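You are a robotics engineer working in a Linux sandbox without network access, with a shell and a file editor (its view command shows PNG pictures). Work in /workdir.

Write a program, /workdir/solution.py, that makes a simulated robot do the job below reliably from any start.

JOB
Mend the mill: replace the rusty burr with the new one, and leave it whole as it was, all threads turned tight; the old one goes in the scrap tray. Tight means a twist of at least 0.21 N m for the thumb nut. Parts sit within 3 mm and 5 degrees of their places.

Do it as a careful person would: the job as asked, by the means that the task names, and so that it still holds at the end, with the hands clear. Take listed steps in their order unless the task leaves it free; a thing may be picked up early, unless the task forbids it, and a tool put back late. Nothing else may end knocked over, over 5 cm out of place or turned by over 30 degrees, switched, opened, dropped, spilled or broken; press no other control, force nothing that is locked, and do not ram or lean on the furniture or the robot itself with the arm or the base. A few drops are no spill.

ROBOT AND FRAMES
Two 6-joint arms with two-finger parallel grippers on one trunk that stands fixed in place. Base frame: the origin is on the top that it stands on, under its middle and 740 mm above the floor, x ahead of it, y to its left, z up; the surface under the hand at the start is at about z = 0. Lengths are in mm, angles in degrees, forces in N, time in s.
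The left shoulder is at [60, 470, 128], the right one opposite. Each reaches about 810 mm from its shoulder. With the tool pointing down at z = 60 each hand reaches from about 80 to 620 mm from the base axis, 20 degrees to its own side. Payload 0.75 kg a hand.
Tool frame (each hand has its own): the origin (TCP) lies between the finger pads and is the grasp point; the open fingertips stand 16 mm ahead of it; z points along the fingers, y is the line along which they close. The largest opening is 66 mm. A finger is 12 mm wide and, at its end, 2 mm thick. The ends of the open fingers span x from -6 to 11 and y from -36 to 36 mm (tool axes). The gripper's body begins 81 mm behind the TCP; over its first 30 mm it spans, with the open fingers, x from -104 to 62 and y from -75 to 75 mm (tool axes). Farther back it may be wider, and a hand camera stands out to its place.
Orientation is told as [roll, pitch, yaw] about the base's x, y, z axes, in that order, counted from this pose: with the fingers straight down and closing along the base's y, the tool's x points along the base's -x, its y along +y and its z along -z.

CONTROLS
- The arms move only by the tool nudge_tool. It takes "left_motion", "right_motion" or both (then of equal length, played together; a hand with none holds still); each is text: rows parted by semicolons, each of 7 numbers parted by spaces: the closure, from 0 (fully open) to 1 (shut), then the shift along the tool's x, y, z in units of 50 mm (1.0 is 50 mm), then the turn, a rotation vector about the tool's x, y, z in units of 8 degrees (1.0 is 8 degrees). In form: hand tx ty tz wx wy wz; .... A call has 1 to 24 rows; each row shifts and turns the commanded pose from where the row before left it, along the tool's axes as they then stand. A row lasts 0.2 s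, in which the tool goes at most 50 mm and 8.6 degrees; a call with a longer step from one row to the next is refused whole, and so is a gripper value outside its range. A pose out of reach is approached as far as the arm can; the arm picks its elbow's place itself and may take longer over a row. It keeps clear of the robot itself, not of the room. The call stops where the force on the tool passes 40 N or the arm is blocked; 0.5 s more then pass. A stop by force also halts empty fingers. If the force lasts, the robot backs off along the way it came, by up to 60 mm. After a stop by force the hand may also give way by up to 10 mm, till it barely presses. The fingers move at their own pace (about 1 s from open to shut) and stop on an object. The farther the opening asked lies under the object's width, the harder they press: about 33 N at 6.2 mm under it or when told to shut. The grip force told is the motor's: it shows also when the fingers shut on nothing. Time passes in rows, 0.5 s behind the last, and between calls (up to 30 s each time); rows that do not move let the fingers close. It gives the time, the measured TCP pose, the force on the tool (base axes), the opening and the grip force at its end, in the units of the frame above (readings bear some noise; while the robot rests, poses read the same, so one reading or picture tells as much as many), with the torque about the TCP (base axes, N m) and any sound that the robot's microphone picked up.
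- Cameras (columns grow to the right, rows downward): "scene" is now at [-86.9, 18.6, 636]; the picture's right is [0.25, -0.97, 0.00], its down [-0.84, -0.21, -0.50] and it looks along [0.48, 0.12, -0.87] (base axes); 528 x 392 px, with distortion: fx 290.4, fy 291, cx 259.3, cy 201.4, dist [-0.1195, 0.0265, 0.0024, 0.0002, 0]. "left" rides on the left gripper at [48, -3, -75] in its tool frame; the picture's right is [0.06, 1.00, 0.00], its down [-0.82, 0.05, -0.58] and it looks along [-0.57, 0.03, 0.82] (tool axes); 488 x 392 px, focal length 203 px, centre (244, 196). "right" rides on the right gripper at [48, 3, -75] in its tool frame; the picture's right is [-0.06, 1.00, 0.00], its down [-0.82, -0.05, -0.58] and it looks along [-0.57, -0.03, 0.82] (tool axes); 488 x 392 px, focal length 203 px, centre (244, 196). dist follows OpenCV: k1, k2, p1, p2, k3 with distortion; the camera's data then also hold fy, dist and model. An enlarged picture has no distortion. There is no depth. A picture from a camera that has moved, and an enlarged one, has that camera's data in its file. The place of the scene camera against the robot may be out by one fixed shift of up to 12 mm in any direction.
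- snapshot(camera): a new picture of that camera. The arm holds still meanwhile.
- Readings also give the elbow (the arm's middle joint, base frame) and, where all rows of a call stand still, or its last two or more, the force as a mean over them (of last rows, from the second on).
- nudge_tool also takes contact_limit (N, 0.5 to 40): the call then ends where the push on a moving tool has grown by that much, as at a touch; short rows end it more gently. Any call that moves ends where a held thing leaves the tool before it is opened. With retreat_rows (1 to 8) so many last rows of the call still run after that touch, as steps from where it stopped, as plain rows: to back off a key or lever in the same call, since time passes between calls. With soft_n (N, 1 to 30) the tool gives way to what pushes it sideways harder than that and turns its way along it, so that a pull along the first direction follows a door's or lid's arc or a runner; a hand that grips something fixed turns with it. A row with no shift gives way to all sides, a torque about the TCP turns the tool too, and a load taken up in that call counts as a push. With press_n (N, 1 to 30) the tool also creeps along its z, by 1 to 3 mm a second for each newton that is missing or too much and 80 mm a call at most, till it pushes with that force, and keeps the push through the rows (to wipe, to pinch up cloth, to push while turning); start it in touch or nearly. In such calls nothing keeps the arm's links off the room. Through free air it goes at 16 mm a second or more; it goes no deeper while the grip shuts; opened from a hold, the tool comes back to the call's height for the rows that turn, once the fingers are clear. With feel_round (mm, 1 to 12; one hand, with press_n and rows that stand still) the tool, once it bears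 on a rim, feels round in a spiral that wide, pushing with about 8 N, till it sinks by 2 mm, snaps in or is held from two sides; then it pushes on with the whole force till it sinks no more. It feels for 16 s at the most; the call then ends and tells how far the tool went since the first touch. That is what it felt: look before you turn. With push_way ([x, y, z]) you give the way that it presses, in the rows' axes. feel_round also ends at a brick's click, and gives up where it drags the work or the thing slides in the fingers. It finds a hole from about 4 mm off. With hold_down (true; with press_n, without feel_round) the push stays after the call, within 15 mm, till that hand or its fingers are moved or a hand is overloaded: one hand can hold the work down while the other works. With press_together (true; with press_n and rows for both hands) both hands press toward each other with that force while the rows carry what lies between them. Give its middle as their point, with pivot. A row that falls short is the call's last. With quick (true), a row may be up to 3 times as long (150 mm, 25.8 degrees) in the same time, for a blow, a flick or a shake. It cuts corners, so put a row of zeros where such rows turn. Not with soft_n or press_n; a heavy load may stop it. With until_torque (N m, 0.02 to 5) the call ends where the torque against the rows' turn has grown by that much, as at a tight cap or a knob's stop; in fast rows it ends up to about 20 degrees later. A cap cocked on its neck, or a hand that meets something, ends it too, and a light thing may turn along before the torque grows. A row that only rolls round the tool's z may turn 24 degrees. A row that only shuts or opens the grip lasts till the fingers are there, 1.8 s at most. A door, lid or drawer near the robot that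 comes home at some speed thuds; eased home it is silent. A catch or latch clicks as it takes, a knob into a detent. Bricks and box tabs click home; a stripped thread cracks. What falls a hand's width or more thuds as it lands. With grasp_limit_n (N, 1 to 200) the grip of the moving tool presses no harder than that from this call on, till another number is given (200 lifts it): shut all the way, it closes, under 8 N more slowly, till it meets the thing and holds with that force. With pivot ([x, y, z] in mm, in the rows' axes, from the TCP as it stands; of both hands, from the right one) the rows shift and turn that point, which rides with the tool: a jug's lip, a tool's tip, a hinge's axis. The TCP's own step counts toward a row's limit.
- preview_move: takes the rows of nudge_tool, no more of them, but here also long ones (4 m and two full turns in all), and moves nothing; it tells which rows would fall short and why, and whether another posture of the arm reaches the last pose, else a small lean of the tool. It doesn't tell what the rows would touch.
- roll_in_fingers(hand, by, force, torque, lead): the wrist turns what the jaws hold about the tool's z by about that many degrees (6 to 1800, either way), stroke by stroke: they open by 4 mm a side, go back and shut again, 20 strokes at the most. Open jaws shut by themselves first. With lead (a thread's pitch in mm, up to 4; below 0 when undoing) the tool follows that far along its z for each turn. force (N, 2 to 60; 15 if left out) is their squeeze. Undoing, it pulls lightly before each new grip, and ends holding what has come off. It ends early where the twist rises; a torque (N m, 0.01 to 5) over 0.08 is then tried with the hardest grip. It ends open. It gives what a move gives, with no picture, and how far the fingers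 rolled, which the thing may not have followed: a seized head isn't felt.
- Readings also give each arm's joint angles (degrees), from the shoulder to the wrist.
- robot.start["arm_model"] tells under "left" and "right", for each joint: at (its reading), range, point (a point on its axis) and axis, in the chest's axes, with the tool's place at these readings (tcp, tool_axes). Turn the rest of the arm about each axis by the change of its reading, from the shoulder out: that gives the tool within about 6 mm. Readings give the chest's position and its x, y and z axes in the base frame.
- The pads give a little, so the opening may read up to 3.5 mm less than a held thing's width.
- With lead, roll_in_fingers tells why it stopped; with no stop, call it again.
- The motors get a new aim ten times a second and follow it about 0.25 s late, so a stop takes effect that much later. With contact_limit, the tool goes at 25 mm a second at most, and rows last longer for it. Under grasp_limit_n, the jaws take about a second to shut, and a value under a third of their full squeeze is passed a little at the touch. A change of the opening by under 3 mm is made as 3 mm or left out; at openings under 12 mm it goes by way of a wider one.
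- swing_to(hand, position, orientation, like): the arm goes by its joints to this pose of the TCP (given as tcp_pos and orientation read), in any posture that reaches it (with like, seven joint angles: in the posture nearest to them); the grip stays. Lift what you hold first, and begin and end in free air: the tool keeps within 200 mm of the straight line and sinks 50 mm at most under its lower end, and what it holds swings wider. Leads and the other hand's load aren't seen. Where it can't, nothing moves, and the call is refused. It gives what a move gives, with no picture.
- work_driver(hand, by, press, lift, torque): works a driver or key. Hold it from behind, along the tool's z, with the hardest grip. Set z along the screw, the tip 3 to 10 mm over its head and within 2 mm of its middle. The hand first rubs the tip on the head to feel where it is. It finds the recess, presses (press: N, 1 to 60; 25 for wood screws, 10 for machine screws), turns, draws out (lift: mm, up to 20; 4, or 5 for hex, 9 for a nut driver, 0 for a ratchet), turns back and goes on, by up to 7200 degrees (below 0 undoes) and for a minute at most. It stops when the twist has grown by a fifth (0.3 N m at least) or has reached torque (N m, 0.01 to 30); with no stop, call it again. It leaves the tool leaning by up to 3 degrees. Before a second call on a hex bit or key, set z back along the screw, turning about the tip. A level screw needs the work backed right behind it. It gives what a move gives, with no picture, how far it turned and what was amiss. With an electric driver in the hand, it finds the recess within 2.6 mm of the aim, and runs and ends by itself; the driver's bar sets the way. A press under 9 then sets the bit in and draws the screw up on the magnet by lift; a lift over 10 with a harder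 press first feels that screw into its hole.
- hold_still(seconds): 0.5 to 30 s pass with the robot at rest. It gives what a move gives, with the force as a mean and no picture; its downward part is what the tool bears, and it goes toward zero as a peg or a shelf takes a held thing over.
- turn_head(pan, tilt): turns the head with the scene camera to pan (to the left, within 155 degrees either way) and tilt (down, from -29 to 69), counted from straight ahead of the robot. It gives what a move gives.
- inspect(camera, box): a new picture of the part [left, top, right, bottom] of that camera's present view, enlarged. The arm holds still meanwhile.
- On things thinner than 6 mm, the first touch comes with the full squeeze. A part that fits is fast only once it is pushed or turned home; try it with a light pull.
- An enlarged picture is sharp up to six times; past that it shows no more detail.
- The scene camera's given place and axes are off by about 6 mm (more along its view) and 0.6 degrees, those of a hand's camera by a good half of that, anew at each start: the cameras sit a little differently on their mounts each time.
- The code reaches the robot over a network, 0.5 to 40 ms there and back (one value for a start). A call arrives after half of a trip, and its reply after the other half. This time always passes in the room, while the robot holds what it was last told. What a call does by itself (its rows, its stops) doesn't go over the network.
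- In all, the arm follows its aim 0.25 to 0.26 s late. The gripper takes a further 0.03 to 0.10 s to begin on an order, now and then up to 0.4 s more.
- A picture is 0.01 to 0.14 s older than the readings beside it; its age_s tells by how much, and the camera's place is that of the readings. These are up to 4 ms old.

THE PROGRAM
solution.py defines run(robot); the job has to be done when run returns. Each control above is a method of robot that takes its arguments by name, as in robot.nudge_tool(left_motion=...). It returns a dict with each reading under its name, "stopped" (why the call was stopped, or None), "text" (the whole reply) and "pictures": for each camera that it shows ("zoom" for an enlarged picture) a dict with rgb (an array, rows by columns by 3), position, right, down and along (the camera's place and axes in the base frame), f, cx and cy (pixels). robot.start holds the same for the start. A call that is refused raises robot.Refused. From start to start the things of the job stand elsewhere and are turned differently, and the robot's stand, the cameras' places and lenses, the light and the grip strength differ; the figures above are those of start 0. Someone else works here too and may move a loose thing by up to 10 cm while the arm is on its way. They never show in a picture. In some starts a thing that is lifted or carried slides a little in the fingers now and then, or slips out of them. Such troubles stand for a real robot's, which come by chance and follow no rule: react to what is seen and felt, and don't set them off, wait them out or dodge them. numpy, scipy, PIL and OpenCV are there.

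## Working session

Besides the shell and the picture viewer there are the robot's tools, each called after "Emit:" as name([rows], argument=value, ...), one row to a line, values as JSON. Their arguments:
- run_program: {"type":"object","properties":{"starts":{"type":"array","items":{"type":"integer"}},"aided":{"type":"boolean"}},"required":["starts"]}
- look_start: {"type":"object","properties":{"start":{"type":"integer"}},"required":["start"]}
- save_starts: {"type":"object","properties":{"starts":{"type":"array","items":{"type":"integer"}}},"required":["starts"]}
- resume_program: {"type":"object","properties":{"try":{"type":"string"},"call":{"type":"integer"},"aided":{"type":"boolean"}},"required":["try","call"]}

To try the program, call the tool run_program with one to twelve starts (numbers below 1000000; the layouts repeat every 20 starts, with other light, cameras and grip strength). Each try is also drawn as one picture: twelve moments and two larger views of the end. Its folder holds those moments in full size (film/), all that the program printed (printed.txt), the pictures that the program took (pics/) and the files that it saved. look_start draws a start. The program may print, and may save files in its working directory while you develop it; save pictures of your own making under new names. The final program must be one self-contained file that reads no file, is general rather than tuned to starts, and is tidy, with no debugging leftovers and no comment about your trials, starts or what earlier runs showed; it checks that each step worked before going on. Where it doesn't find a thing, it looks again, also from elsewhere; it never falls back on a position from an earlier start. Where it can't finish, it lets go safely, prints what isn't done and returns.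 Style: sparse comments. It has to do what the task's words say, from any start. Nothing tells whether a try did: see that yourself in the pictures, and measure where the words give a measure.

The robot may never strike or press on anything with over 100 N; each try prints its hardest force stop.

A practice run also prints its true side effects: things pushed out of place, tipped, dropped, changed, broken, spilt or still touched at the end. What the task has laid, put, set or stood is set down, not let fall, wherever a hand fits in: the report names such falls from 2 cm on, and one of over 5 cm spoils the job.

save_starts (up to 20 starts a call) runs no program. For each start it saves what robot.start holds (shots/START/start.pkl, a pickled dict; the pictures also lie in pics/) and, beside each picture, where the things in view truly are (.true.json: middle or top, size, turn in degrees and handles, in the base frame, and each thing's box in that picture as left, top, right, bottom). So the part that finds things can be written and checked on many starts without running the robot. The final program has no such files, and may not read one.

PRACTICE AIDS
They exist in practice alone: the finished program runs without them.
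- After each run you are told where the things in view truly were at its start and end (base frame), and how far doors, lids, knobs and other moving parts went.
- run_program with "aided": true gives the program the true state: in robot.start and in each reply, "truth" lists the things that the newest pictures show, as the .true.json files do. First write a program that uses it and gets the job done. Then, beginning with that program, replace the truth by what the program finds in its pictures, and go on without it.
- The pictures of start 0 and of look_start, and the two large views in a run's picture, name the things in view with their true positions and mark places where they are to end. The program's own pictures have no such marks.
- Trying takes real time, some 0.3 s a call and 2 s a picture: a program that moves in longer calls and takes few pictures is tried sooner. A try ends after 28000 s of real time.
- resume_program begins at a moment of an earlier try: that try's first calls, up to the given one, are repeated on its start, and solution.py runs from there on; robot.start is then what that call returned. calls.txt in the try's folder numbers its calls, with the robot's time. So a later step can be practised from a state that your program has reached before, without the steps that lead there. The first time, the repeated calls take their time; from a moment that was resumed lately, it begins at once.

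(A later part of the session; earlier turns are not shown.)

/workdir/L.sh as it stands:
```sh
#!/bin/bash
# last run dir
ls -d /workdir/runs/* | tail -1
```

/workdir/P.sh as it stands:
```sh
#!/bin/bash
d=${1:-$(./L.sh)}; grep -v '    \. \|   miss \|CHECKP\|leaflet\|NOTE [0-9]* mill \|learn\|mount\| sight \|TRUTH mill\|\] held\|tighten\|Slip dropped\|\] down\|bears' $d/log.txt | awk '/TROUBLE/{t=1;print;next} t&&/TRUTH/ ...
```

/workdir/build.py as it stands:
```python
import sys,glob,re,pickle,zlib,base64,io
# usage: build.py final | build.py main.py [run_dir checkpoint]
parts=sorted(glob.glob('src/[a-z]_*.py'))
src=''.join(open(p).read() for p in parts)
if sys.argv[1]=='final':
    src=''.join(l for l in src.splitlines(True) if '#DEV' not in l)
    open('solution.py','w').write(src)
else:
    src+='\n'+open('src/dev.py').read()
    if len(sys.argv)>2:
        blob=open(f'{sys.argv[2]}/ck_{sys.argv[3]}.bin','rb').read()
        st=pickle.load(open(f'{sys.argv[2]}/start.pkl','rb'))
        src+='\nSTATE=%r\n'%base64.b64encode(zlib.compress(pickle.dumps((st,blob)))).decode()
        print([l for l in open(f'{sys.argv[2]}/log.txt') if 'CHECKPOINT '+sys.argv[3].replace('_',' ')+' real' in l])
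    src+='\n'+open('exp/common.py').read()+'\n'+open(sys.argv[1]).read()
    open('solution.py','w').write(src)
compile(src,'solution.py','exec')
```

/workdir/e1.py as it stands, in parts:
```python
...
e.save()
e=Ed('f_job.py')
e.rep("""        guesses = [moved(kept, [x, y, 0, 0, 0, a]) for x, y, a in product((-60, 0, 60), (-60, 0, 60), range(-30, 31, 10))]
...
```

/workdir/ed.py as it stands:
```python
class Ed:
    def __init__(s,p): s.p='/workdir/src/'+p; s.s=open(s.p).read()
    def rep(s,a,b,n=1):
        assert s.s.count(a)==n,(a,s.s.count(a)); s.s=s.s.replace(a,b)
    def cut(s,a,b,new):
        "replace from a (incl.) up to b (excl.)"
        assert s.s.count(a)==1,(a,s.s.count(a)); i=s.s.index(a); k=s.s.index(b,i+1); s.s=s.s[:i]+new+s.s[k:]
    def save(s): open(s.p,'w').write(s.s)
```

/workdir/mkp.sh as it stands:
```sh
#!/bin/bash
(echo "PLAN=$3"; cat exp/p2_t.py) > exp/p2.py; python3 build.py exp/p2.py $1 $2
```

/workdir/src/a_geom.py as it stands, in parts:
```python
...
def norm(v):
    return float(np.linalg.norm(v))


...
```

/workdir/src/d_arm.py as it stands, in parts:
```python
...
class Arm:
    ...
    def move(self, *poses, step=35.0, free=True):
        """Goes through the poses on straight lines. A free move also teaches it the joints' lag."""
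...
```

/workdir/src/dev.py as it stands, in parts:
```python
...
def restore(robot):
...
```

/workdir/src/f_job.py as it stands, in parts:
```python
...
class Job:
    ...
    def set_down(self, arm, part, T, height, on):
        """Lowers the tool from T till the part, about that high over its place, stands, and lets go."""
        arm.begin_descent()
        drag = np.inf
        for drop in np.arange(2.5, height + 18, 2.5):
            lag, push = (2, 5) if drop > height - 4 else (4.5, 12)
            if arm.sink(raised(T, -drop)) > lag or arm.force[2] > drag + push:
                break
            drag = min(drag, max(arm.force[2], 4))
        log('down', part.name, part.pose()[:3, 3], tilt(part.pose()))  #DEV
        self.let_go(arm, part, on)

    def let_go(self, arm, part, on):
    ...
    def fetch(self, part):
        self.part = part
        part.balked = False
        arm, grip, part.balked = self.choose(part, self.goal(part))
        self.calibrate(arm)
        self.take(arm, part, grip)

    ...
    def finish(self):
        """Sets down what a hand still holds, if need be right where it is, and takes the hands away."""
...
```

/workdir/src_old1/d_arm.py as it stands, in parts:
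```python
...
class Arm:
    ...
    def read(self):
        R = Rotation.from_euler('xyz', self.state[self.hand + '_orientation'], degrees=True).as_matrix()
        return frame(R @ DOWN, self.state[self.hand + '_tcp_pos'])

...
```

```bash
cd /workdir && cp final_v2.py solution.py; d=$(./L.sh); grep -v "   miss" $d/log.txt | grep -B3 -A3 "\] down" | sed 's/\s\+/ /g' | cut -c1-125
```

```text
[141] . l 219.70 [ 78.72 256.89 17.53] [ 2.2 3.5 -84.8] F [-1.2 4.2 0.5] tw -0.05 w 19.50 32.80
[142] . l 220.60 [ 79.15 256.59 15.58] [ 2.2 3.1 -84.9] F [ 0.2 -0.6 5.6] tw 0.02 w 19.50 32.80
[143] . l 221.60 [ 79.15 256.59 15.48] [ 2.2 3.1 -84.9] F [-1.1 7.5 27.4] tw 0.02 w 19.50 32.50
[143] down crank [ 78.5 260.11 1.45] 0.36
[144] . l 222.70 [ 87.38 258.19 15.68] [ 2.8 3.3 -84.9] F [ 9.4 11.9 32.4] tw 0.05 w 36.50 0.00
[145] . l 224.70 [ 85.3 256.83 60.34] [ 3. 2.7 -84.9] F [ 0.1 -1.1 -5. ] tw 0.05 w 38.40 0.00
[145] TRUTH crank [85.0, 224.0, 18.0] -81.00 0 mill [203.0, 62.0, 99.0]
--
[177] . l 294.60 [395.19 453. 58.56] [ 1.6 4. -14. ] F [-0.2 -0.3 1.2] tw -0.04 w 1.30 33.50
[178] . l 295.50 [396.21 452.86 57. ] [ 1.6 3.8 -13.9] F [0.6 0.4 2.4] tw -0.04 w 1.30 33.10
[179] . l 296.50 [397.1 451.98 56.01] [ 1.6 3.7 -13.8] F [-2.3 -0.3 10. ] tw -0.11 w 1.30 33.50
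[179] down hopper [400.03 502.71 0.29] 0.02
[180] . l 297.80 [396.88 451.94 53.94] [ 1.2 3.8 -14.4] F [0.5 0.2 2.6] tw 0.01 w 23.40 0.10
[181] . l 299.80 [396.08 452.22 99.73] [ 1.7 3.9 -13.9] F [ 0.7 -0.6 -4.1] tw 0.00 w 23.40 0.00
[181] TRUTH hopper [398.0, 511.0, 26.0] 24.00 0 mill [203.0, 62.0, 99.0]
--
[211] . l 342.90 [415.03 188.39 31.81] [ 3. -19.5 -45.3] F [0.7 0. 1. ] tw -0.06 w 53.10 32.90
[212] . l 343.90 [416.07 189.43 29.59] [ 3.1 -19.4 -45.4] F [-0.7 0.2 2.4] tw -0.02 w 53.10 33.00
[213] . l 344.80 [416.88 188.89 29.21] [ 3.2 -19.7 -45.3] F [-1.9 1.9 6.5] tw -0.06 w 53.10 32.90
[213] down ring burr [416.46 189.34 1. ] 0.27
[214] . l 345.90 [417.11 188.61 28.22] [ 3.3 -19.7 -45.7] F [-0.1 -0.8 3. ] tw 0.04 w 65.90 0.10
[215] . l 347.90 [417.78 186.69 75.01] [ 3.5 -19.9 -45.6] F [ 0. -0.1 -4.8] tw -0.02 w 65.90 0.10
[215] TRUTH ring burr [416.0, 196.0, 17.0] -19.00 0 mill [203.0, 62.0, 99.0]
--
[266] . r 434.40 [ 323.18 -142.94 23.52] [ 1.5 -34.5 18.7] F [0.7 1.6 1.6] tw -0.07 w 37.40 32.90
[267] . r 435.30 [ 324.05 -142.34 21.95] [ 1.5 -34.7 18.5] F [-2.7 -5.2 2.3] tw 0.07 w 37.40 32.80
[268] . r 436.20 [ 324.78 -141.58 21.97] [ 1.6 -34.9 18.9] F [0.6 0.5 7.2] tw 0.01 w 37.40 32.40
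[268] down rusty burr [ 328.01 -140.13 3.71] 0.56
[269] . r 437.40 [ 325.16 -141.91 21.63] [ 1.7 -35. 18.6] F [0.3 0.1 5.2] tw 0.09 w 50.20 0.10
[270] . r 439.30 [ 323.99 -142.29 65.36] [ 1.4 -34.9 18.7] F [-0.6 -0.2 -5.4] tw -0.04 w 50.20 0.10
[270] TRUTH rusty burr [330.0, -129.0, 18.0] -106.00 0 mill [203.0, 62.0, 99.0]
```

```bash
cd /workdir && cat > /tmp/e.py <<'E'
from ed import Ed
e=Ed('f_job.py')
e.rep("""        drag = np.inf
        for drop in np.arange(2.5, height + 18, 2.5):
""","""        # The arm is stiff near its base, so the steps are finer there.
        drag, step = np.inf, np.clip(norm(T[:2, 3] - arm.shoulder[:2]) / 150, 1.2, 2.5)
        for drop in np.arange(step, height + 18, step):
""")
e.rep("""            drag = min(drag, max(arm.force[2], 4))
""","""            drag = min(drag, max(arm.force[2], 4))
        if arm.force[2] > drag + 10:
            arm.move(arm.true, free=False)
""")
e.save()
E
python3 /tmp/e.py; cat > exp/part.py <<'E'
def run(robot):
    j=restore(robot); n=[0]
    for k in range(4):
        j.step(); j.fetch(j.crank)
    j.step(); j.step(); j.finish()
E
python3 build.py exp/part.py runs/078_start2018 step132
```

```text
['[132] CHECKPOINT step132 real 235\n']
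```

Emit:
resume_program(try="078_start2018", call=132, aided=true)

```text
start 2018: the program ran to its end; ended at 424 s after 143 calls; force stops 0; side effects: none; picture: runs/080_start2018/film.png
truly, at the start (base frame, mm): coffee mill middle [203.0, 62.0, 99.0], turned -50.0 degrees; new burr middle [324.0, 316.0, 23.0], turned -146.0 degrees; ring burr middle [203.0, 62.0, 110.0], turned -50.0 degrees; bean hopper middle [203.0, 62.0, 145.0], turned -50.0 degrees; mill crank middle [230.0, 30.0, 196.0], turned -50.0 degrees; thumb nut middle [203.0, 62.0, 196.0], turned -50.0 degrees; rusty burr middle [203.0, 62.0, 111.0], turned -50.0 degrees; mill scrap top [332.0, -134.0, 4.0], turned -66.0 degrees; scrap tray middle [332.0, -134.0, 12.0], turned -66.0 degrees; spare part board middle [297.0, 276.0, 5.0], turned -85.0 degrees; coffee mill leaflet middle [595.0, 26.0, 133.0], turned -92.0 degrees
truly, at the end (base frame, mm): coffee mill middle [203.0, 62.0, 99.0], turned -50.0 degrees; new burr middle [324.0, 316.0, 23.0], turned -146.0 degrees; ring burr middle [202.0, 64.0, 110.0], turned -49.0 degrees; bean hopper middle [400.0, 512.0, 26.0], turned 23.0 degrees; mill crank middle [84.0, 224.0, 18.0], turned -80.0 degrees; thumb nut middle [24.0, 135.0, 8.0], turned -45.0 degrees; rusty burr middle [203.0, 62.0, 111.0], turned -50.0 degrees; mill scrap top [332.0, -134.0, 4.0], turned -66.0 degrees; small yellow t-shirt middle [348.0, -511.0, 32.0], its own corners (two of the hem, then the upper outer ends) [[269.0, -515.0, 1.0], [341.0, -507.0, 1.0], [397.0, -609.0, 1.0], [293.0, -434.0, 1.0]], the middle of its top edge [432.0, -533.0, 5.0], 21% lying open; spare part board middle [297.0, 276.0, 5.0], turned -85.0 degrees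; scrap tray middle [332.0, -134.0, 12.0], turned -66.0 degrees
Not done: the new burr is not in its place; the ring burr is not in its place; the hopper is not in its place; the crank is not in its place; the thumb nut is not in its place; the thumb nut is not tight; the rusty burr is not seen in the scrap tray
```

```bash
cd /workdir && cp final_v2.py solution.py; d=$(./L.sh); grep -v "   miss" $d/log.txt | grep -B4 -A1 "\] down" | sed 's/\s\+/ /g' | cut -c1-105
```

```text
[143] . l 221.60 [ 78.53 257.97 15.92] [ 2.7 -0.7 -84.8] F [-1.3 1.8 3.7] tw 0.01 w 19.50 32.50
[144] . l 222.50 [ 79.4 257.26 16.58] [ 2.7 -1.1 -84.7] F [ 0.8 -5.5 -2. ] tw -0.03 w 19.50 33.10
[145] . l 223.40 [ 78.95 255.58 16.12] [ 2.7 -1.4 -84.9] F [ 0.9 3.1 17.4] tw -0.02 w 19.50 33.30
[146] . l 224.40 [ 78.85 255.58 16.13] [ 2.7 -1.4 -85. ] F [ 1.6 5.8 15. ] tw -0.03 w 19.50 32.90
[146] down crank [ 78.33 258.67 2.1 ] 0.44
[147] . l 225.50 [ 86.8 257.23 16.29] [ 3.6 -1.2 -85.1] F [10.1 8.4 20.2] tw 0.07 w 36.50 0.10
--
[165] . l 250.60 [ 78.85 258.29 20.76] [ 1.3 2.7 -84.6] F [-0.6 -1. 3.3] tw -0.02 w 19.50 32.70
[166] . l 251.50 [ 78.89 258.09 19.86] [ 1.3 2.7 -84.6] F [-0.4 -0.5 3.3] tw -0.01 w 19.50 32.60
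[167] . l 252.50 [ 79.03 257.89 18.86] [ 1.3 2.7 -84.6] F [-0.5 0.1 3. ] tw -0.01 w 19.50 33.10
[168] . l 253.40 [ 78.97 258.27 18.27] [ 1.2 2.7 -84.6] F [ 0.2 1.6 10.9] tw -0.01 w 19.50 33.20
[168] down crank [ 78.31 260.7 1.09] 0.24
[169] . l 254.80 [ 79.11 258.85 16.08] [ 1.6 2.9 -84.5] F [ 0. -2.5 1.2] tw 0.02 w 38.40 0.10
--
[188] . l 280.80 [ 78.7 257.21 16.27] [ 2.7 2. -84.1] F [ 0.5 -0.4 1.8] tw 0.03 w 19.50 33.10
[189] . l 281.70 [ 78.83 256.91 15.88] [ 2.7 1.9 -84.1] F [0.1 0.7 5.9] tw -0.00 w 19.50 33.20
[190] . l 282.70 [ 78.85 256.91 15.79] [ 2.7 1.8 -84.1] F [-0.5 1.3 17.2] tw 0.01 w 19.50 32.90
[191] . l 283.60 [ 78.75 256.91 15.79] [ 2.7 1.8 -84.1] F [-0.6 5.3 9. ] tw 0.02 w 19.50 33.10
[191] down crank [ 78.47 258.68 0.18] 0.41
[192] . l 284.90 [ 85.6 258.55 16.07] [ 3.4 2. -84.3] F [ 7.8 -0.9 7. ] tw 0.10 w 37.10 0.10
--
[212] . l 311.70 [ 78.64 258.67 17.7 ] [ 1.6 2.1 -84.4] F [ 1.1 -1.5 2.7] tw -0.02 w 19.50 32.40
[213] . l 312.70 [ 78.65 258.47 17.61] [ 1.6 2. -84.4] F [ 0.3 -1.6 6. ] tw -0.01 w 19.50 33.00
[214] . l 313.60 [ 78.66 258.37 17.51] [ 1.6 2. -84.4] F [-0.7 4.7 21. ] tw -0.02 w 19.50 32.90
[215] . l 314.50 [ 78.66 258.37 17.51] [ 1.6 2. -84.4] F [-0.2 -3. 2.9] tw -0.01 w 19.50 33.00
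[215] down crank [ 78.03 260.81 1.17] 0.14
[216] . l 315.70 [ 78.96 258.86 17.4 ] [ 1.6 2.1 -84.4] F [-0.9 -0.6 0.1] tw -0.04 w 38.40 0.10
--
[234] . l 340.70 [ 78.81 258.4 21.35] [ 1.3 2.1 -83.9] F [-0.4 -1.1 3.6] tw -0.02 w 19.50 33.60
[235] . l 341.60 [ 78.66 258.1 19.74] [ 1.3 2.1 -83.9] F [ 0.3 -0.8 3.3] tw -0.05 w 19.50 32.80
[236] . l 342.50 [ 78.29 258.11 18.44] [ 1.3 2.1 -83.9] F [0.3 0.3 2.4] tw -0.01 w 19.50 33.00
[237] . l 343.50 [ 78.4 258.01 17.72] [ 1.3 2.2 -84.1] F [1. 2.8 9.4] tw -0.04 w 19.50 33.40
[237] down crank [ 77.73 260.48 0.46] 0.13
[238] . l 344.60 [ 78.33 257.91 17.24] [ 1.3 2.1 -84.3] F [ 0.6 -1.5 1.8] tw -0.02 w 38.40 0.10
--
[267] . l 412.90 [398.78 454.44 60.91] [ 1.3 3.4 -14.2] F [0.5 0.2 2. ] tw -0.01 w 1.60 33.40
[268] . l 413.80 [398.79 454.28 58.3 ] [ 1.3 3.4 -14.2] F [0.4 1.2 2.2] tw -0.03 w 1.60 33.10
[269] . l 414.80 [398.81 454.53 56.12] [ 1.3 3.3 -14.3] F [0.1 0.1 3.2] tw 0.02 w 1.60 33.20
[270] . l 415.70 [398.79 453.74 55.53] [ 1.4 3.1 -14.3] F [ 1. -0.7 9.3] tw -0.04 w 1.60 33.40
[270] down hopper [401.82 504.64 0.37] 0.33
[271] . l 417.00 [397.85 453.58 52.93] [ 1.1 3.3 -14.2] F [1.7 0.2 2.1] tw -0.00 w 23.40 0.10
```

```bash
cd /workdir && sed -i 's/            arm.move(arm.true, free=False)/            arm.move(raised(arm.true, 1), free=False)/' src/f_job.py && sed -n '/    def set_down/,/def let_go/p' src/f_job.py && python3 build.py final && cat > chk.py <<'E'
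import ast,builtins,re
src=open('solution.py').read(); t=ast.parse(src); g={}
exec(compile(src,'s','exec'),g)
names={n.id for n in ast.walk(t) if isinstance(n,ast.Name) and isinstance(n.ctx,ast.Load)}
stored={n.id for n in ast.walk(t) if isinstance(n,ast.Name) and isinstance(n.ctx,ast.Store)}|{a.arg for n in ast.walk(t) if isinstance(n,ast.arguments) for a in n.args+n.kwonlyargs+[x for x in (n.vararg,n.kwarg) if x]}|{n.name for n in ast.walk(t) if isinstance(n,(ast.FunctionDef,ast.ExceptHandler))}
print('undefined',names-stored-set(g)-set(dir(builtins)))
attrs={n.attr for n in ast.walk(t) if isinstance(n,ast.Attribute) and isinstance(n.ctx,ast.Load)}
print('unused',[n.name for n in ast.walk(t) if isinstance(n,(ast.FunctionDef,ast.ClassDef)) and n.name not in names|attrs and not n.name.startswith('__')],[k for k in g if k.isupper() and k not in names])
print('long',sum(len(l)>120 for l in src.split('\n')),'leftovers',re.findall(r'DEV|log\(|note\(|open\(|truth|pickle',src),'lines',src.count('\n'))
E
python3 chk.py; grep -n "#" solution.py | grep -v "# -----"; head -14 solution.py; cp solution.py final_v3.py
```

```text
    def set_down(self, arm, part, T, height, on):
        """Lowers the tool from T till the part, about that high over its place, stands, and lets go."""
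        arm.begin_descent()
        # The arm is stiff near its base, so the steps are finer there.
        drag, step = np.inf, np.clip(norm(T[:2, 3] - arm.shoulder[:2]) / 150, 1.2, 2.5)
        for drop in np.arange(step, height + 18, step):
            lag, push = (2, 5) if drop > height - 4 else (4.5, 12)
            if arm.sink(raised(T, -drop)) > lag or arm.force[2] > drag + push:
                break
            drag = min(drag, max(arm.force[2], 4))
        if arm.force[2] > drag + 10:
            arm.move(raised(arm.true, 1), free=False)
        log('down', part.name, part.pose()[:3, 3], tilt(part.pose()))  #DEV
        self.let_go(arm, part, on)

    def let_go(self, arm, part, on):
undefined set()
unused ['run'] []
long 0 leftovers [] lines 1973
297:# A tint is a range of hue, of saturation and of brightness, against the table's white.
556:        # The left arm is a mirror image of the right; its joints are counted like the right one's.
1581:        # The arm is stiff near its base, so the steps are finer there.
"""Replaces the rusty burr of a coffee mill with the new one and puts the mill together again."""
from functools import cached_property
from itertools import product

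import cv2
import numpy as np
from scipy.optimize import least_squares
from scipy.spatial.transform import Rotation

DOWN = np.diag([-1.0, 1.0, -1.0])
UP = np.array([0.0, 0.0, 1.0])


class Trouble(Exception):
```

Emit:
run_program(starts=[2020,2021,2022,2023,2024,2025,2026,2027,2028,2029])

```text
start 2020: the program ran to its end; ended at 768 s after 561 calls; force stops 0; side effects: none; picture: runs/081_start2020/film.png
truly, at the start (base frame, mm): coffee mill middle [216.0, 131.0, 99.0], turned -82.0 degrees; new burr middle [223.0, 348.0, 23.0], turned 4.0 degrees; ring burr middle [216.0, 131.0, 110.0], turned -82.0 degrees; bean hopper middle [216.0, 131.0, 145.0], turned -82.0 degrees; mill crank middle [222.0, 89.0, 196.0], turned -82.0 degrees; thumb nut middle [216.0, 131.0, 196.0], turned -82.0 degrees; rusty burr middle [216.0, 131.0, 111.0], turned -82.0 degrees; mill scrap top [301.0, -48.0, 4.0], turned -77.0 degrees; small yellow t-shirt middle [298.0, -461.0, 32.0], its own corners (two of the hem, then the upper outer ends) [[219.0, -465.0, 1.0], [291.0, -457.0, 1.0], [347.0, -559.0, 1.0], [243.0, -384.0, 1.0]], the middle of its top edge [382.0, -484.0, 5.0], 21% lying open; spare part board middle [252.0, 314.0, 5.0], turned -102.0 degrees; coffee mill leaflet middle [548.0, 131.0, 133.0], turned -95.0 degrees
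truly, at the end (base frame, mm): coffee mill middle [216.0, 131.0, 99.0], turned -82.0 degrees; new burr middle [216.0, 131.0, 111.0], turned 51.0 degrees; ring burr middle [215.0, 131.0, 110.0], turned -82.0 degrees; bean hopper middle [214.0, 131.0, 145.0], turned -82.0 degrees; mill crank middle [221.0, 90.0, 196.0], turned -82.0 degrees; thumb nut middle [216.0, 131.0, 196.0], turned 130.0 degrees; rusty burr middle [299.0, -50.0, 18.0], turned -38.0 degrees; mill scrap top [301.0, -48.0, 4.0], turned -77.0 degrees; small yellow t-shirt middle [298.0, -461.0, 32.0], its own corners (two of the hem, then the upper outer ends) [[219.0, -465.0, 1.0], [291.0, -457.0, 1.0], [347.0, -559.0, 1.0], [243.0, -384.0, 1.0]], the middle of its top edge [382.0, -484.0, 5.0], 21% lying open; spare part board middle [252.0, 314.0, 5.0], turned -102.0 degrees
The mill is mended.

start 2021: the program ran to its end; ended at 756 s after 547 calls; force stops 0; side effects: none; picture: runs/081_start2021/film.png
truly, at the start (base frame, mm): coffee mill middle [260.0, 131.0, 99.0], turned -114.0 degrees; new burr middle [224.0, 358.0, 20.0], turned -106.0 degrees; ring burr middle [260.0, 131.0, 110.0], turned -114.0 degrees; bean hopper middle [260.0, 131.0, 145.0], turned -114.0 degrees; mill crank middle [243.0, 92.0, 196.0], turned -114.0 degrees; thumb nut middle [260.0, 131.0, 196.0], turned -114.0 degrees; rusty burr middle [260.0, 131.0, 111.0], turned -114.0 degrees; mill scrap top [307.0, -73.0, 4.0], turned -74.0 degrees; small yellow t-shirt middle [298.0, -461.0, 32.0], its own corners (two of the hem, then the upper outer ends) [[219.0, -465.0, 1.0], [291.0, -457.0, 1.0], [347.0, -559.0, 1.0], [243.0, -384.0, 1.0]], the middle of its top edge [382.0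, -484.0, 5.0], 21% lying open; spare part board middle [255.0, 306.0, 5.0], turned -87.0 degrees; coffee mill leaflet middle [514.0, 192.0, 133.0], turned -94.0 degrees
truly, at the end (base frame, mm): coffee mill middle [260.0, 131.0, 99.0], turned -114.0 degrees; new burr middle [260.0, 130.0, 111.0], turned 52.0 degrees; ring burr middle [262.0, 131.0, 110.0], turned -117.0 degrees; bean hopper middle [262.0, 131.0, 145.0], turned -120.0 degrees; mill crank middle [243.0, 92.0, 196.0], turned -115.0 degrees; thumb nut middle [260.0, 131.0, 196.0], turned 119.0 degrees; rusty burr middle [305.0, -72.0, 18.0], turned -106.0 degrees; mill scrap top [307.0, -73.0, 4.0], turned -74.0 degrees; small yellow t-shirt middle [298.0, -461.0, 32.0], its own corners (two of the hem, then the upper outer ends) [[219.0, -465.0, 1.0], [291.0, -457.0, 1.0], [347.0, -559.0, 1.0], [243.0, -384.0, 1.0]], the middle of its top edge [382.0, -484.0, 5.0], 21% lying open; spare part board middle [254.0, 305.0, 5.0], turned -87.0 degrees; coffee mill leaflet middle [514.0, 192.0, 133.0], turned -94.0 degrees
The mill is mended.

start 2022: the program ran to its end; ended at 1154 s after 707 calls; force stops 0; side effects: none; picture: runs/081_start2022/film.png
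truly, at the start (base frame, mm): coffee mill middle [195.0, -5.0, 99.0], turned -64.0 degrees; new burr middle [351.0, 196.0, 20.0], turned -45.0 degrees; ring burr middle [195.0, -5.0, 110.0], turned -64.0 degrees; bean hopper middle [195.0, -5.0, 145.0], turned -64.0 degrees; mill crank middle [214.0, -43.0, 196.0], turned -64.0 degrees; thumb nut middle [195.0, -5.0, 196.0], turned -64.0 degrees; rusty burr middle [195.0, -5.0, 111.0], turned -64.0 degrees; mill scrap top [315.0, -190.0, 4.0], turned -90.0 degrees; scrap tray middle [315.0, -190.0, 12.0], turned -90.0 degrees; spare part board middle [294.0, 220.0, 5.0], turned -90.0 degrees; coffee mill leaflet middle [577.0, 3.0, 133.0], turned -102.0 degrees
truly, at the end (base frame, mm): coffee mill middle [196.0, -1.0, 99.0], turned -64.0 degrees; new burr middle [196.0, -1.0, 111.0], turned -119.0 degrees; ring burr middle [196.0, 0.0, 110.0], turned -60.0 degrees; bean hopper middle [195.0, 1.0, 145.0], turned -59.0 degrees; mill crank middle [214.0, -39.0, 196.0], turned -65.0 degrees; thumb nut middle [196.0, -1.0, 196.0], turned -118.0 degrees; rusty burr middle [315.0, -188.0, 18.0], turned -105.0 degrees; mill scrap top [316.0, -189.0, 4.0], turned -90.0 degrees; small yellow t-shirt middle [348.0, -561.0, 32.0], its own corners (two of the hem, then the upper outer ends) [[269.0, -565.0, 1.0], [341.0, -557.0, 1.0], [397.0, -659.0, 1.0], [293.0, -484.0, 1.0]], the middle of its top edge [432.0, -583.0, 5.0], 21% lying open; spare part board middle [294.0, 221.0, 5.0], turned -90.0 degrees; scrap tray middle [316.0, -189.0, 12.0], turned -90.0 degrees
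the crank does not go on
The mill is mended.

start 2023: the program ran to its end; ended at 765 s after 548 calls; force stops 0; side effects: none; picture: runs/081_start2023/film.png
truly, at the start (base frame, mm): coffee mill middle [317.0, 96.0, 99.0], turned -74.0 degrees; new burr middle [256.0, 286.0, 23.0], turned -53.0 degrees; ring burr middle [317.0, 96.0, 110.0], turned -74.0 degrees; bean hopper middle [317.0, 96.0, 145.0], turned -74.0 degrees; mill crank middle [328.0, 55.0, 196.0], turned -74.0 degrees; thumb nut middle [317.0, 96.0, 196.0], turned -74.0 degrees; rusty burr middle [317.0, 96.0, 111.0], turned -74.0 degrees; mill scrap top [326.0, -88.0, 4.0], turned -94.0 degrees; scrap tray middle [326.0, -88.0, 12.0], turned -94.0 degrees; spare part board middle [295.0, 320.0, 5.0], turned -90.0 degrees; coffee mill leaflet middle [595.0, 24.0, 133.0], turned -83.0 degrees
truly, at the end (base frame, mm): coffee mill middle [317.0, 96.0, 99.0], turned -74.0 degrees; new burr middle [316.0, 96.0, 111.0], turned -57.0 degrees; ring burr middle [316.0, 97.0, 110.0], turned -71.0 degrees; bean hopper middle [317.0, 98.0, 145.0], turned -76.0 degrees; mill crank middle [328.0, 56.0, 196.0], turned -75.0 degrees; thumb nut middle [317.0, 96.0, 196.0], turned -173.0 degrees; rusty burr middle [322.0, -88.0, 18.0], turned -46.0 degrees; mill scrap top [326.0, -88.0, 4.0], turned -94.0 degrees; small yellow t-shirt middle [348.0, -461.0, 32.0], its own corners (two of the hem, then the upper outer ends) [[269.0, -465.0, 1.0], [341.0, -457.0, 1.0], [397.0, -559.0, 1.0], [293.0, -384.0, 1.0]], the middle of its top edge [432.0, -484.0, 5.0], 21% lying open; spare part board middle [295.0, 320.0, 5.0], turned -90.0 degrees
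The mill is mended.

start 2024: the program ran to its end; ended at 972 s after 628 calls; force stops 0; side effects: none; picture: runs/081_start2024/film.png
truly, at the start (base frame, mm): coffee mill middle [208.0, -21.0, 99.0], turned -67.0 degrees; new burr middle [292.0, 152.0, 23.0], turned 14.0 degrees; ring burr middle [208.0, -21.0, 110.0], turned -67.0 degrees; bean hopper middle [208.0, -21.0, 145.0], turned -67.0 degrees; mill crank middle [224.0, -59.0, 196.0], turned -67.0 degrees; thumb nut middle [208.0, -21.0, 196.0], turned -67.0 degrees; rusty burr middle [208.0, -21.0, 111.0], turned -67.0 degrees; mill scrap top [340.0, -211.0, 4.0], turned -71.0 degrees; scrap tray middle [340.0, -211.0, 12.0], turned -71.0 degrees; coffee mill leaflet middle [556.0, -159.0, 133.0], turned -96.0 degrees; spare part board middle [295.0, 170.0, 5.0], turned -90.0 degrees
truly, at the end (base frame, mm): coffee mill middle [207.0, -21.0, 99.0], turned -67.0 degrees; new burr middle [208.0, -21.0, 111.0], turned -5.0 degrees; ring burr middle [206.0, -22.0, 110.0], turned -62.0 degrees; bean hopper middle [205.0, -22.0, 145.0], turned -62.0 degrees; mill crank middle [224.0, -60.0, 196.0], turned -67.0 degrees; thumb nut middle [207.0, -21.0, 196.0], turned 173.0 degrees; rusty burr middle [342.0, -209.0, 18.0], turned -115.0 degrees; mill scrap top [341.0, -210.0, 4.0], turned -71.0 degrees; small yellow t-shirt middle [348.0, -611.0, 32.0], its own corners (two of the hem, then the upper outer ends) [[269.0, -615.0, 1.0], [341.0, -607.0, 1.0], [397.0, -709.0, 1.0], [294.0, -534.0, 1.0]], the middle of its top edge [432.0, -633.0, 5.0], 21% lying open; scrap tray middle [341.0, -210.0, 12.0], turned -71.0 degrees; spare part board middle [295.0, 170.0,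 5.0], turned -90.0 degrees; coffee mill leaflet middle [556.0, -159.0, 133.0], turned -96.0 degrees
a part has left the right hand
the thumb nut is not where it was
The mill is mended.

start 2025: the program ran to its end; ended at 827 s after 574 calls; force stops 0; side effects: none; picture: runs/081_start2025/film.png
truly, at the start (base frame, mm): coffee mill middle [180.0, 75.0, 99.0], turned -95.0 degrees; new burr middle [229.0, 230.0, 23.0], turned -61.0 degrees; ring burr middle [180.0, 75.0, 110.0], turned -95.0 degrees; bean hopper middle [180.0, 75.0, 145.0], turned -95.0 degrees; mill crank middle [176.0, 32.0, 196.0], turned -95.0 degrees; thumb nut middle [180.0, 75.0, 196.0], turned -95.0 degrees; rusty burr middle [180.0, 75.0, 111.0], turned -95.0 degrees; mill scrap top [248.0, -124.0, 4.0], turned -95.0 degrees; scrap tray middle [248.0, -124.0, 12.0], turned -95.0 degrees; spare part board middle [264.0, 236.0, 5.0], turned -87.0 degrees; coffee mill leaflet middle [525.0, -85.0, 133.0], turned -101.0 degrees
truly, at the end (base frame, mm): coffee mill middle [180.0, 75.0, 99.0], turned -95.0 degrees; new burr middle [180.0, 75.0, 111.0], turned -66.0 degrees; ring burr middle [180.0, 75.0, 110.0], turned -97.0 degrees; bean hopper middle [180.0, 75.0, 145.0], turned -100.0 degrees; mill crank middle [176.0, 33.0, 196.0], turned -95.0 degrees; thumb nut middle [180.0, 75.0, 196.0], turned 171.0 degrees; rusty burr middle [247.0, -123.0, 18.0], turned 179.0 degrees; mill scrap top [248.0, -123.0, 4.0], turned -95.0 degrees; small yellow t-shirt middle [298.0, -561.0, 32.0], its own corners (two of the hem, then the upper outer ends) [[219.0, -565.0, 1.0], [291.0, -557.0, 1.0], [347.0, -659.0, 1.0], [243.0, -484.0, 1.0]], the middle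 of its top edge [382.0, -583.0, 5.0], 21% lying open; spare part board middle [264.0, 236.0, 5.0], turned -87.0 degrees
The mill is mended.

start 2026: the program ran to its end; ended at 844 s after 572 calls; force stops 0; side effects: none; picture: runs/081_start2026/film.png
truly, at the start (base frame, mm): coffee mill middle [238.0, -47.0, 99.0], turned -139.0 degrees; new burr middle [305.0, 114.0, 20.0], turned 65.0 degrees; ring burr middle [238.0, -47.0, 110.0], turned -139.0 degrees; bean hopper middle [238.0, -47.0, 145.0], turned -139.0 degrees; mill crank middle [206.0, -75.0, 196.0], turned -139.0 degrees; thumb nut middle [238.0, -47.0, 196.0], turned -139.0 degrees; rusty burr middle [238.0, -47.0, 111.0], turned -139.0 degrees; mill scrap top [312.0, -239.0, 4.0], turned -91.0 degrees; scrap tray middle [312.0, -239.0, 12.0], turned -91.0 degrees; coffee mill leaflet middle [532.0, 14.0, 133.0], turned -86.0 degrees; spare part board middle [296.0, 168.0, 5.0], turned -85.0 degrees
truly, at the end (base frame, mm): coffee mill middle [238.0, -47.0, 99.0], turned -139.0 degrees; new burr middle [238.0, -47.0, 111.0], turned 117.0 degrees; ring burr middle [238.0, -46.0, 110.0], turned -137.0 degrees; bean hopper middle [237.0, -46.0, 145.0], turned -135.0 degrees; mill crank middle [206.0, -74.0, 196.0], turned -139.0 degrees; thumb nut middle [238.0, -47.0, 196.0], turned 130.0 degrees; rusty burr middle [312.0, -239.0, 18.0], turned 146.0 degrees; mill scrap top [312.0, -239.0, 4.0], turned -91.0 degrees; small yellow t-shirt middle [348.0, -611.0, 32.0], its own corners (two of the hem, then the upper outer ends) [[269.0, -615.0, 1.0], [341.0, -607.0, 1.0], [397.0, -709.0, 1.0], [294.0, -534.0, 1.0]], the middle of its top edge [432.0, -633.0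, 5.0], 21% lying open; scrap tray middle [312.0, -239.0, 12.0], turned -91.0 degrees; spare part board middle [296.0, 168.0, 5.0], turned -85.0 degrees
the new burr is not where it was
The mill is mended.

start 2027: the program ran to its end; ended at 870 s after 578 calls; force stops 0; side effects: none; picture: runs/081_start2027/film.png
truly, at the start (base frame, mm): coffee mill middle [304.0, -29.0, 99.0], turned -83.0 degrees; new burr middle [264.0, 202.0, 20.0], turned -50.0 degrees; ring burr middle [304.0, -29.0, 110.0], turned -83.0 degrees; bean hopper middle [304.0, -29.0, 145.0], turned -83.0 degrees; mill crank middle [309.0, -71.0, 196.0], turned -83.0 degrees; thumb nut middle [304.0, -29.0, 196.0], turned -83.0 degrees; rusty burr middle [304.0, -29.0, 111.0], turned -83.0 degrees; mill scrap top [315.0, -190.0, 4.0], turned -90.0 degrees; scrap tray middle [315.0, -190.0, 12.0], turned -90.0 degrees; coffee mill leaflet middle [537.0, -29.0, 133.0], turned -96.0 degrees; spare part board middle [325.0, 210.0, 5.0], turned -104.0 degrees
truly, at the end (base frame, mm): coffee mill middle [304.0, -29.0, 99.0], turned -83.0 degrees; new burr middle [304.0, -29.0, 111.0], turned 72.0 degrees; ring burr middle [304.0, -30.0, 110.0], turned -90.0 degrees; bean hopper middle [304.0, -30.0, 145.0], turned -69.0 degrees; mill crank middle [308.0, -71.0, 196.0], turned -84.0 degrees; thumb nut middle [304.0, -29.0, 196.0], turned 129.0 degrees; rusty burr middle [316.0, -190.0, 18.0], turned -143.0 degrees; mill scrap top [316.0, -189.0, 4.0], turned -90.0 degrees; small yellow t-shirt middle [348.0, -560.0, 31.0], its own corners (two of the hem, then the upper outer ends) [[269.0, -565.0, 1.0], [341.0, -557.0, 1.0], [397.0, -659.0, 1.0], [293.0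, -484.0, 1.0]], the middle of its top edge [432.0, -583.0, 5.0], 21% lying open; spare part board middle [325.0, 210.0, 5.0], turned -104.0 degrees; scrap tray middle [316.0, -189.0, 12.0], turned -90.0 degrees
the new burr needs another grip
a part has left the right hand
The mill is mended.

start 2028: the program ran to its end; ended at 779 s after 550 calls; force stops 0; side effects: none; picture: runs/081_start2028/film.png
truly, at the start (base frame, mm): coffee mill middle [229.0, 107.0, 99.0], turned -98.0 degrees; new burr middle [222.0, 277.0, 23.0], turned -8.0 degrees; ring burr middle [229.0, 107.0, 110.0], turned -98.0 degrees; bean hopper middle [229.0, 107.0, 145.0], turned -98.0 degrees; mill crank middle [224.0, 65.0, 196.0], turned -98.0 degrees; thumb nut middle [229.0, 107.0, 196.0], turned -98.0 degrees; rusty burr middle [229.0, 107.0, 111.0], turned -98.0 degrees; mill scrap top [291.0, -74.0, 4.0], turned -71.0 degrees; small yellow t-shirt middle [298.0, -461.0, 32.0], its own corners (two of the hem, then the upper outer ends) [[219.0, -465.0, 1.0], [291.0, -457.0, 1.0], [347.0, -559.0, 1.0], [243.0, -384.0, 1.0]], the middle of its top edge [382.0, -484.0, 5.0], 21% lying open; coffee mill leaflet middle [526.0, 169.0, 133.0], turned -88.0 degrees; spare part board middle [245.0, 320.0, 5.0], turned -90.0 degrees; scrap tray middle [291.0, -74.0, 12.0], turned -71.0 degrees
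truly, at the end (base frame, mm): coffee mill middle [229.0, 107.0, 99.0], turned -98.0 degrees; new burr middle [230.0, 107.0, 111.0], turned -16.0 degrees; ring burr middle [229.0, 108.0, 110.0], turned -99.0 degrees; bean hopper middle [230.0, 108.0, 145.0], turned -120.0 degrees; mill crank middle [224.0, 65.0, 196.0], turned -98.0 degrees; thumb nut middle [229.0, 107.0, 196.0], turned 124.0 degrees; rusty burr middle [290.0, -75.0, 18.0], turned -53.0 degrees; mill scrap top [291.0, -74.0, 4.0], turned -71.0 degrees; small yellow t-shirt middle [298.0, -461.0, 32.0], its own corners (two of the hem, then the upper outer ends) [[219.0, -465.0, 1.0], [291.0, -457.0, 1.0], [347.0, -559.0, 1.0], [243.0, -384.0, 1.0]], the middle of its top edge [382.0, -484.0, 5.0], 21% lying open; spare part board middle [245.0, 320.0, 5.0], turned -90.0 degrees
The mill is mended.

start 2029: the program ran to its end; ended at 831 s after 578 calls; force stops 0; side effects: none; picture: runs/081_start2029/film.png
truly, at the start (base frame, mm): coffee mill middle [303.0, 64.0, 99.0], turned -69.0 degrees; new burr middle [244.0, 222.0, 14.0], turned -33.0 degrees; ring burr middle [303.0, 64.0, 110.0], turned -69.0 degrees; bean hopper middle [303.0, 64.0, 145.0], turned -69.0 degrees; mill crank middle [318.0, 24.0, 196.0], turned -69.0 degrees; thumb nut middle [303.0, 64.0, 196.0], turned -69.0 degrees; rusty burr middle [303.0, 64.0, 111.0], turned -69.0 degrees; mill scrap top [340.0, -138.0, 4.0], turned -94.0 degrees; scrap tray middle [340.0, -138.0, 12.0], turned -94.0 degrees; spare part board middle [349.0, 251.0, 5.0], turned -120.0 degrees; coffee mill leaflet middle [550.0, -40.0, 133.0], turned -85.0 degrees
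truly, at the end (base frame, mm): coffee mill middle [303.0, 63.0, 99.0], turned -69.0 degrees; new burr middle [302.0, 64.0, 111.0], turned -52.0 degrees; ring burr middle [302.0, 63.0, 110.0], turned -70.0 degrees; bean hopper middle [302.0, 63.0, 145.0], turned -70.0 degrees; mill crank middle [318.0, 24.0, 196.0], turned -70.0 degrees; thumb nut middle [303.0, 63.0, 196.0], turned 141.0 degrees; rusty burr middle [339.0, -136.0, 18.0], turned -91.0 degrees; mill scrap top [340.0, -138.0, 4.0], turned -94.0 degrees; small yellow t-shirt middle [348.0, -511.0, 32.0], its own corners (two of the hem, then the upper outer ends) [[269.0, -515.0, 1.0], [341.0, -507.0, 1.0], [397.0, -609.0, 1.0], [293.0, -434.0, 1.0]], the middle of its top edge [432.0, -533.0, 5.0], 21% lying open; spare part board middle [349.0, 251.0, 5.0], turned -120.0 degrees; scrap tray middle [340.0, -138.0, 12.0], turned -94.0 degrees
The mill is mended.
```

```bash
cd /workdir; ./mkp.sh runs/058_start1514 step201 "[('ring burr',6,30,205,15,0),('ring burr',13,150,202,25,0),('ring burr',3,250,160,20,0),('ring burr',20,300,204,10,0)]"
```

```text
['[201] CHECKPOINT step201 real 375\n']
```

Emit:
resume_program(try="058_start1514", call=201, aided=true)

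```text
start 1514: the program ran to its end; ended at 542 s after 146 calls; force stops 0; side effects: none; picture: runs/082_start1514/film.png
truly, at the start (base frame, mm): coffee mill middle [204.0, -19.0, 99.0], turned -122.0 degrees; new burr middle [258.0, 172.0, 23.0], turned 141.0 degrees; ring burr middle [204.0, -19.0, 110.0], turned -122.0 degrees; bean hopper middle [204.0, -19.0, 145.0], turned -122.0 degrees; mill crank middle [182.0, -55.0, 196.0], turned -122.0 degrees; thumb nut middle [204.0, -19.0, 196.0], turned -122.0 degrees; rusty burr middle [204.0, -19.0, 111.0], turned -122.0 degrees; mill scrap top [279.0, -213.0, 4.0], turned -83.0 degrees; scrap tray middle [279.0, -213.0, 12.0], turned -83.0 degrees; coffee mill leaflet middle [516.0, -20.0, 133.0], turned -70.0 degrees; spare part board middle [260.0, 197.0, 5.0], turned -114.0 degrees
truly, at the end (base frame, mm): coffee mill middle [204.0, -19.0, 99.0], turned -122.0 degrees; new burr middle [258.0, 172.0, 23.0], turned 141.0 degrees; ring burr middle [417.0, -239.0, 17.0], turned 166.0 degrees; bean hopper middle [371.0, -390.0, 26.0], turned 178.0 degrees; mill crank middle [100.0, -205.0, 18.0], turned 80.0 degrees; thumb nut middle [11.0, -132.0, 8.0], turned 17.0 degrees; rusty burr middle [204.0, -19.0, 111.0], turned -122.0 degrees; mill scrap top [279.0, -213.0, 4.0], turned -83.0 degrees; small yellow t-shirt middle [298.0, -611.0, 32.0], its own corners (two of the hem, then the upper outer ends) [[219.0, -615.0, 1.0], [291.0, -607.0, 1.0], [347.0, -709.0, 1.0], [244.0, -534.0, 1.0]], the middle of its top edge [382.0, -633.0, 5.0], 21% lying open; scrap tray middle [279.0, -213.0, 12.0], turned -83.0 degrees; spare part board middle [260.0, 197.0, 5.0], turned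 -114.0 degrees
dropped 3
dropped 2
dropped 1
dropped 0
Not done: the new burr is not in its place; the ring burr is not in its place; the hopper is not in its place; the crank is not in its place; the thumb nut is not in its place; the thumb nut is not tight; the rusty burr is not seen in the scrap tray
```

```bash
cd /workdir && cp final_v3.py solution.py; ./P.sh $(./L.sh) 110 | grep "DROPPED\|RESULT\|TROUBLE\|END\|TRUTH ring\|inspect" | head -60
```

```text
[207] DROPPED ring burr 6 30 205 15 0
[207] TRUTH ring burr [204.0, -19.0, 110.0] -127.00 0
[212] 24 inspect ring burr 0.79 0.79 [0.97 -0.37 93.44 0.32 -0.1 -0.] True
[212] TRUTH ring burr [204.0, -19.0, 110.0] -127.00 0
[224] TRUTH ring burr [203.0, -19.0, 110.0] -127.00 0
[235] RESULT ok ring burr 3
[241] DROPPED ring burr 13 150 202 25 0
[241] TRUTH ring burr [204.0, -18.0, 110.0] -117.00 0
[246] 29 inspect ring burr 0.78 0.78 [0.71 -0.54 93.72 0.16 -0.47 -0.] True
[246] TRUTH ring burr [204.0, -18.0, 110.0] -117.00 0
[256] TRUTH ring burr [204.0, -18.0, 110.0] -117.00 0
[267] RESULT ok ring burr 3
[275] DROPPED ring burr 3 250 160 20 0
[275] TRUTH ring burr [205.0, -18.0, 110.0] -123.00 0
[280] 34 inspect ring burr 0.79 0.79 [-0.24 0.39 93.61 0.29 -0.09 -0.] True
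[280] TRUTH ring burr [205.0, -18.0, 110.0] -123.00 0
[289] TRUTH ring burr [205.0, -18.0, 110.0] -123.00 0
[300] RESULT ok ring burr 3
[306] DROPPED ring burr 20 300 204 10 0
[306] TRUTH ring burr [205.0, -19.0, 110.0] -155.00 0
[311] 39 inspect ring burr 0.80 0.81 [0.59 1.05 93.31 0.16 -0.18 -0.] True
[311] TRUTH ring burr [205.0, -19.0, 110.0] -155.00 0
[321] TRUTH ring burr [205.0, -19.0, 110.0] -156.00 0
[332] RESULT ok ring burr 3
[332] END 3
[344] TRUTH ring burr [417.0, -239.0, 17.0] 166.00 0
```

```bash
cd /workdir && ./mkp.sh runs/058_start1514 step234 "[('rusty burr',7,30,203,10,0),('rusty burr',16,150,202,20,0),('rusty burr',28,280,204,10,0)]"
```

```text
['[234] CHECKPOINT step234 real 483\n']
```

Emit:
resume_program(try="058_start1514", call=234, aided=true)

```text
start 1514: the program ran to its end; ended at 773 s after 210 calls; force stops 0; side effects: none; picture: runs/083_start1514/film.png
truly, at the start (base frame, mm): coffee mill middle [204.0, -19.0, 99.0], turned -122.0 degrees; new burr middle [258.0, 172.0, 23.0], turned 141.0 degrees; ring burr middle [204.0, -19.0, 110.0], turned -122.0 degrees; bean hopper middle [204.0, -19.0, 145.0], turned -122.0 degrees; mill crank middle [182.0, -55.0, 196.0], turned -122.0 degrees; thumb nut middle [204.0, -19.0, 196.0], turned -122.0 degrees; rusty burr middle [204.0, -19.0, 111.0], turned -122.0 degrees; mill scrap top [279.0, -213.0, 4.0], turned -83.0 degrees; scrap tray middle [279.0, -213.0, 12.0], turned -83.0 degrees; coffee mill leaflet middle [516.0, -20.0, 133.0], turned -70.0 degrees; spare part board middle [260.0, 197.0, 5.0], turned -114.0 degrees
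truly, at the end (base frame, mm): coffee mill middle [204.0, -19.0, 99.0], turned -122.0 degrees; new burr middle [258.0, 172.0, 23.0], turned 141.0 degrees; ring burr middle [416.0, -239.0, 17.0], turned -160.0 degrees; bean hopper middle [371.0, -390.0, 26.0], turned 178.0 degrees; mill crank middle [100.0, -205.0, 18.0], turned 80.0 degrees; thumb nut middle [11.0, -132.0, 8.0], turned 17.0 degrees; rusty burr middle [58.0, 170.0, 14.0], turned 25.0 degrees; mill scrap top [279.0, -213.0, 4.0], turned -83.0 degrees; small yellow t-shirt middle [298.0, -611.0, 32.0], its own corners (two of the hem, then the upper outer ends) [[219.0, -615.0, 1.0], [291.0, -607.0, 1.0], [347.0, -709.0, 1.0], [244.0, -534.0, 1.0]], the middle of its top edge [382.0, -633.0, 5.0], 21% lying open; scrap tray middle [279.0, -213.0, 12.0], turned -83.0 degrees; spare part board middle [260.0, 197.0, 5.0], turned -114.0 degrees
dropped 2
dropped 1
dropped 0
Not done: the new burr is not in its place; the ring burr is not in its place; the hopper is not in its place; the crank is not in its place; the thumb nut is not in its place; the thumb nut is not tight; the rusty burr is not seen in the scrap tray
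```

```bash
cd /workdir && cp final_v3.py solution.py; ./P.sh $(./L.sh) 110 | grep "DROPPED\|RESULT\|TROUBLE\|END\|TRUTH rusty\|inspect\|recognise" | head -60
```

```text
[240] DROPPED rusty burr 7 30 203 10 0
[240] TRUTH rusty burr [201.0, 43.0, 111.0] 56.00 90
[245] 26 inspect rusty burr 0.30 0.14 [-1.64 -2.01 98.39 -0.5 1.29 0.] False
[245] TRUTH rusty burr [201.0, 43.0, 111.0] 56.00 90
[251] 30 recognise rusty burr 0.54 [224.01 -18.95 100.55] 7.77 
[261] 35 recognise rusty burr 0.75 [199.25 58.75 115.22] 90.25 
[285] TRUTH rusty burr [202.0, 43.0, 111.0] 56.00 90
[300] TRUTH rusty burr [121.0, 244.0, 14.0] -8.00 0
[310] TRUTH rusty burr [120.0, 243.0, 14.0] -8.00 0
[311] RESULT ok rusty burr 5
[318] DROPPED rusty burr 16 150 202 20 0
[318] TRUTH rusty burr [196.0, 5.0, 113.0] 37.00 100
[325] 46 inspect rusty burr 0.22 0.11 [-0.16 -0.12 97.24 -0.59 -1.5 0.] True
[325] TRUTH rusty burr [196.0, 5.0, 113.0] 37.00 100
[331] 50 recognise rusty burr 0.50 [227.51 -8.29 108.37] 21.76 
[335] 52 recognise rusty burr 0.76 [217.12 3.96 120.04] 99.53 
[341] 55 recognise rusty burr 0.70 [216.58 4.47 119.02] 99.46 
[350] TRUTH rusty burr [196.0, 4.0, 113.0] 37.00 100
[367] TRUTH rusty burr [104.0, 237.0, 14.0] -48.00 0
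[376] TRUTH rusty burr [103.0, 236.0, 14.0] -49.00 0
[377] RESULT ok rusty burr 5
[384] DROPPED rusty burr 28 280 204 10 0
[384] TRUTH rusty burr [421.0, -104.0, 14.0] -75.00 0
[390] 60 inspect rusty burr 0.25 0.11 [-0.48 0.89 96.86 1.83 0.92 0.] True
[390] TRUTH rusty burr [421.0, -104.0, 14.0] -75.00 0
[396] 64 recognise rusty burr 0.51 [222.82 -19.49 100.09] 8.33 
[406] 69 recognise rusty burr 0.50 [430.04 -93.71 2.22] 0.45 
[413] 74 recognise rusty burr 0.75 [426.79 -89.28 0.24] 0.42 
[424] TRUTH rusty burr [421.0, -104.0, 14.0] -75.00 0
[425] RESULT ok rusty burr 3
[425] END 3
[440] TRUTH rusty burr [58.0, 170.0, 14.0] 25.00 0
```

```bash
cd /workdir && cmp solution.py runs/081_start2022/solution.py && echo "identical to the tested file" && python3 chk.py
```

```text
identical to the tested file
undefined set()
unused ['run'] []
long 0 leftovers [] lines 1973
```

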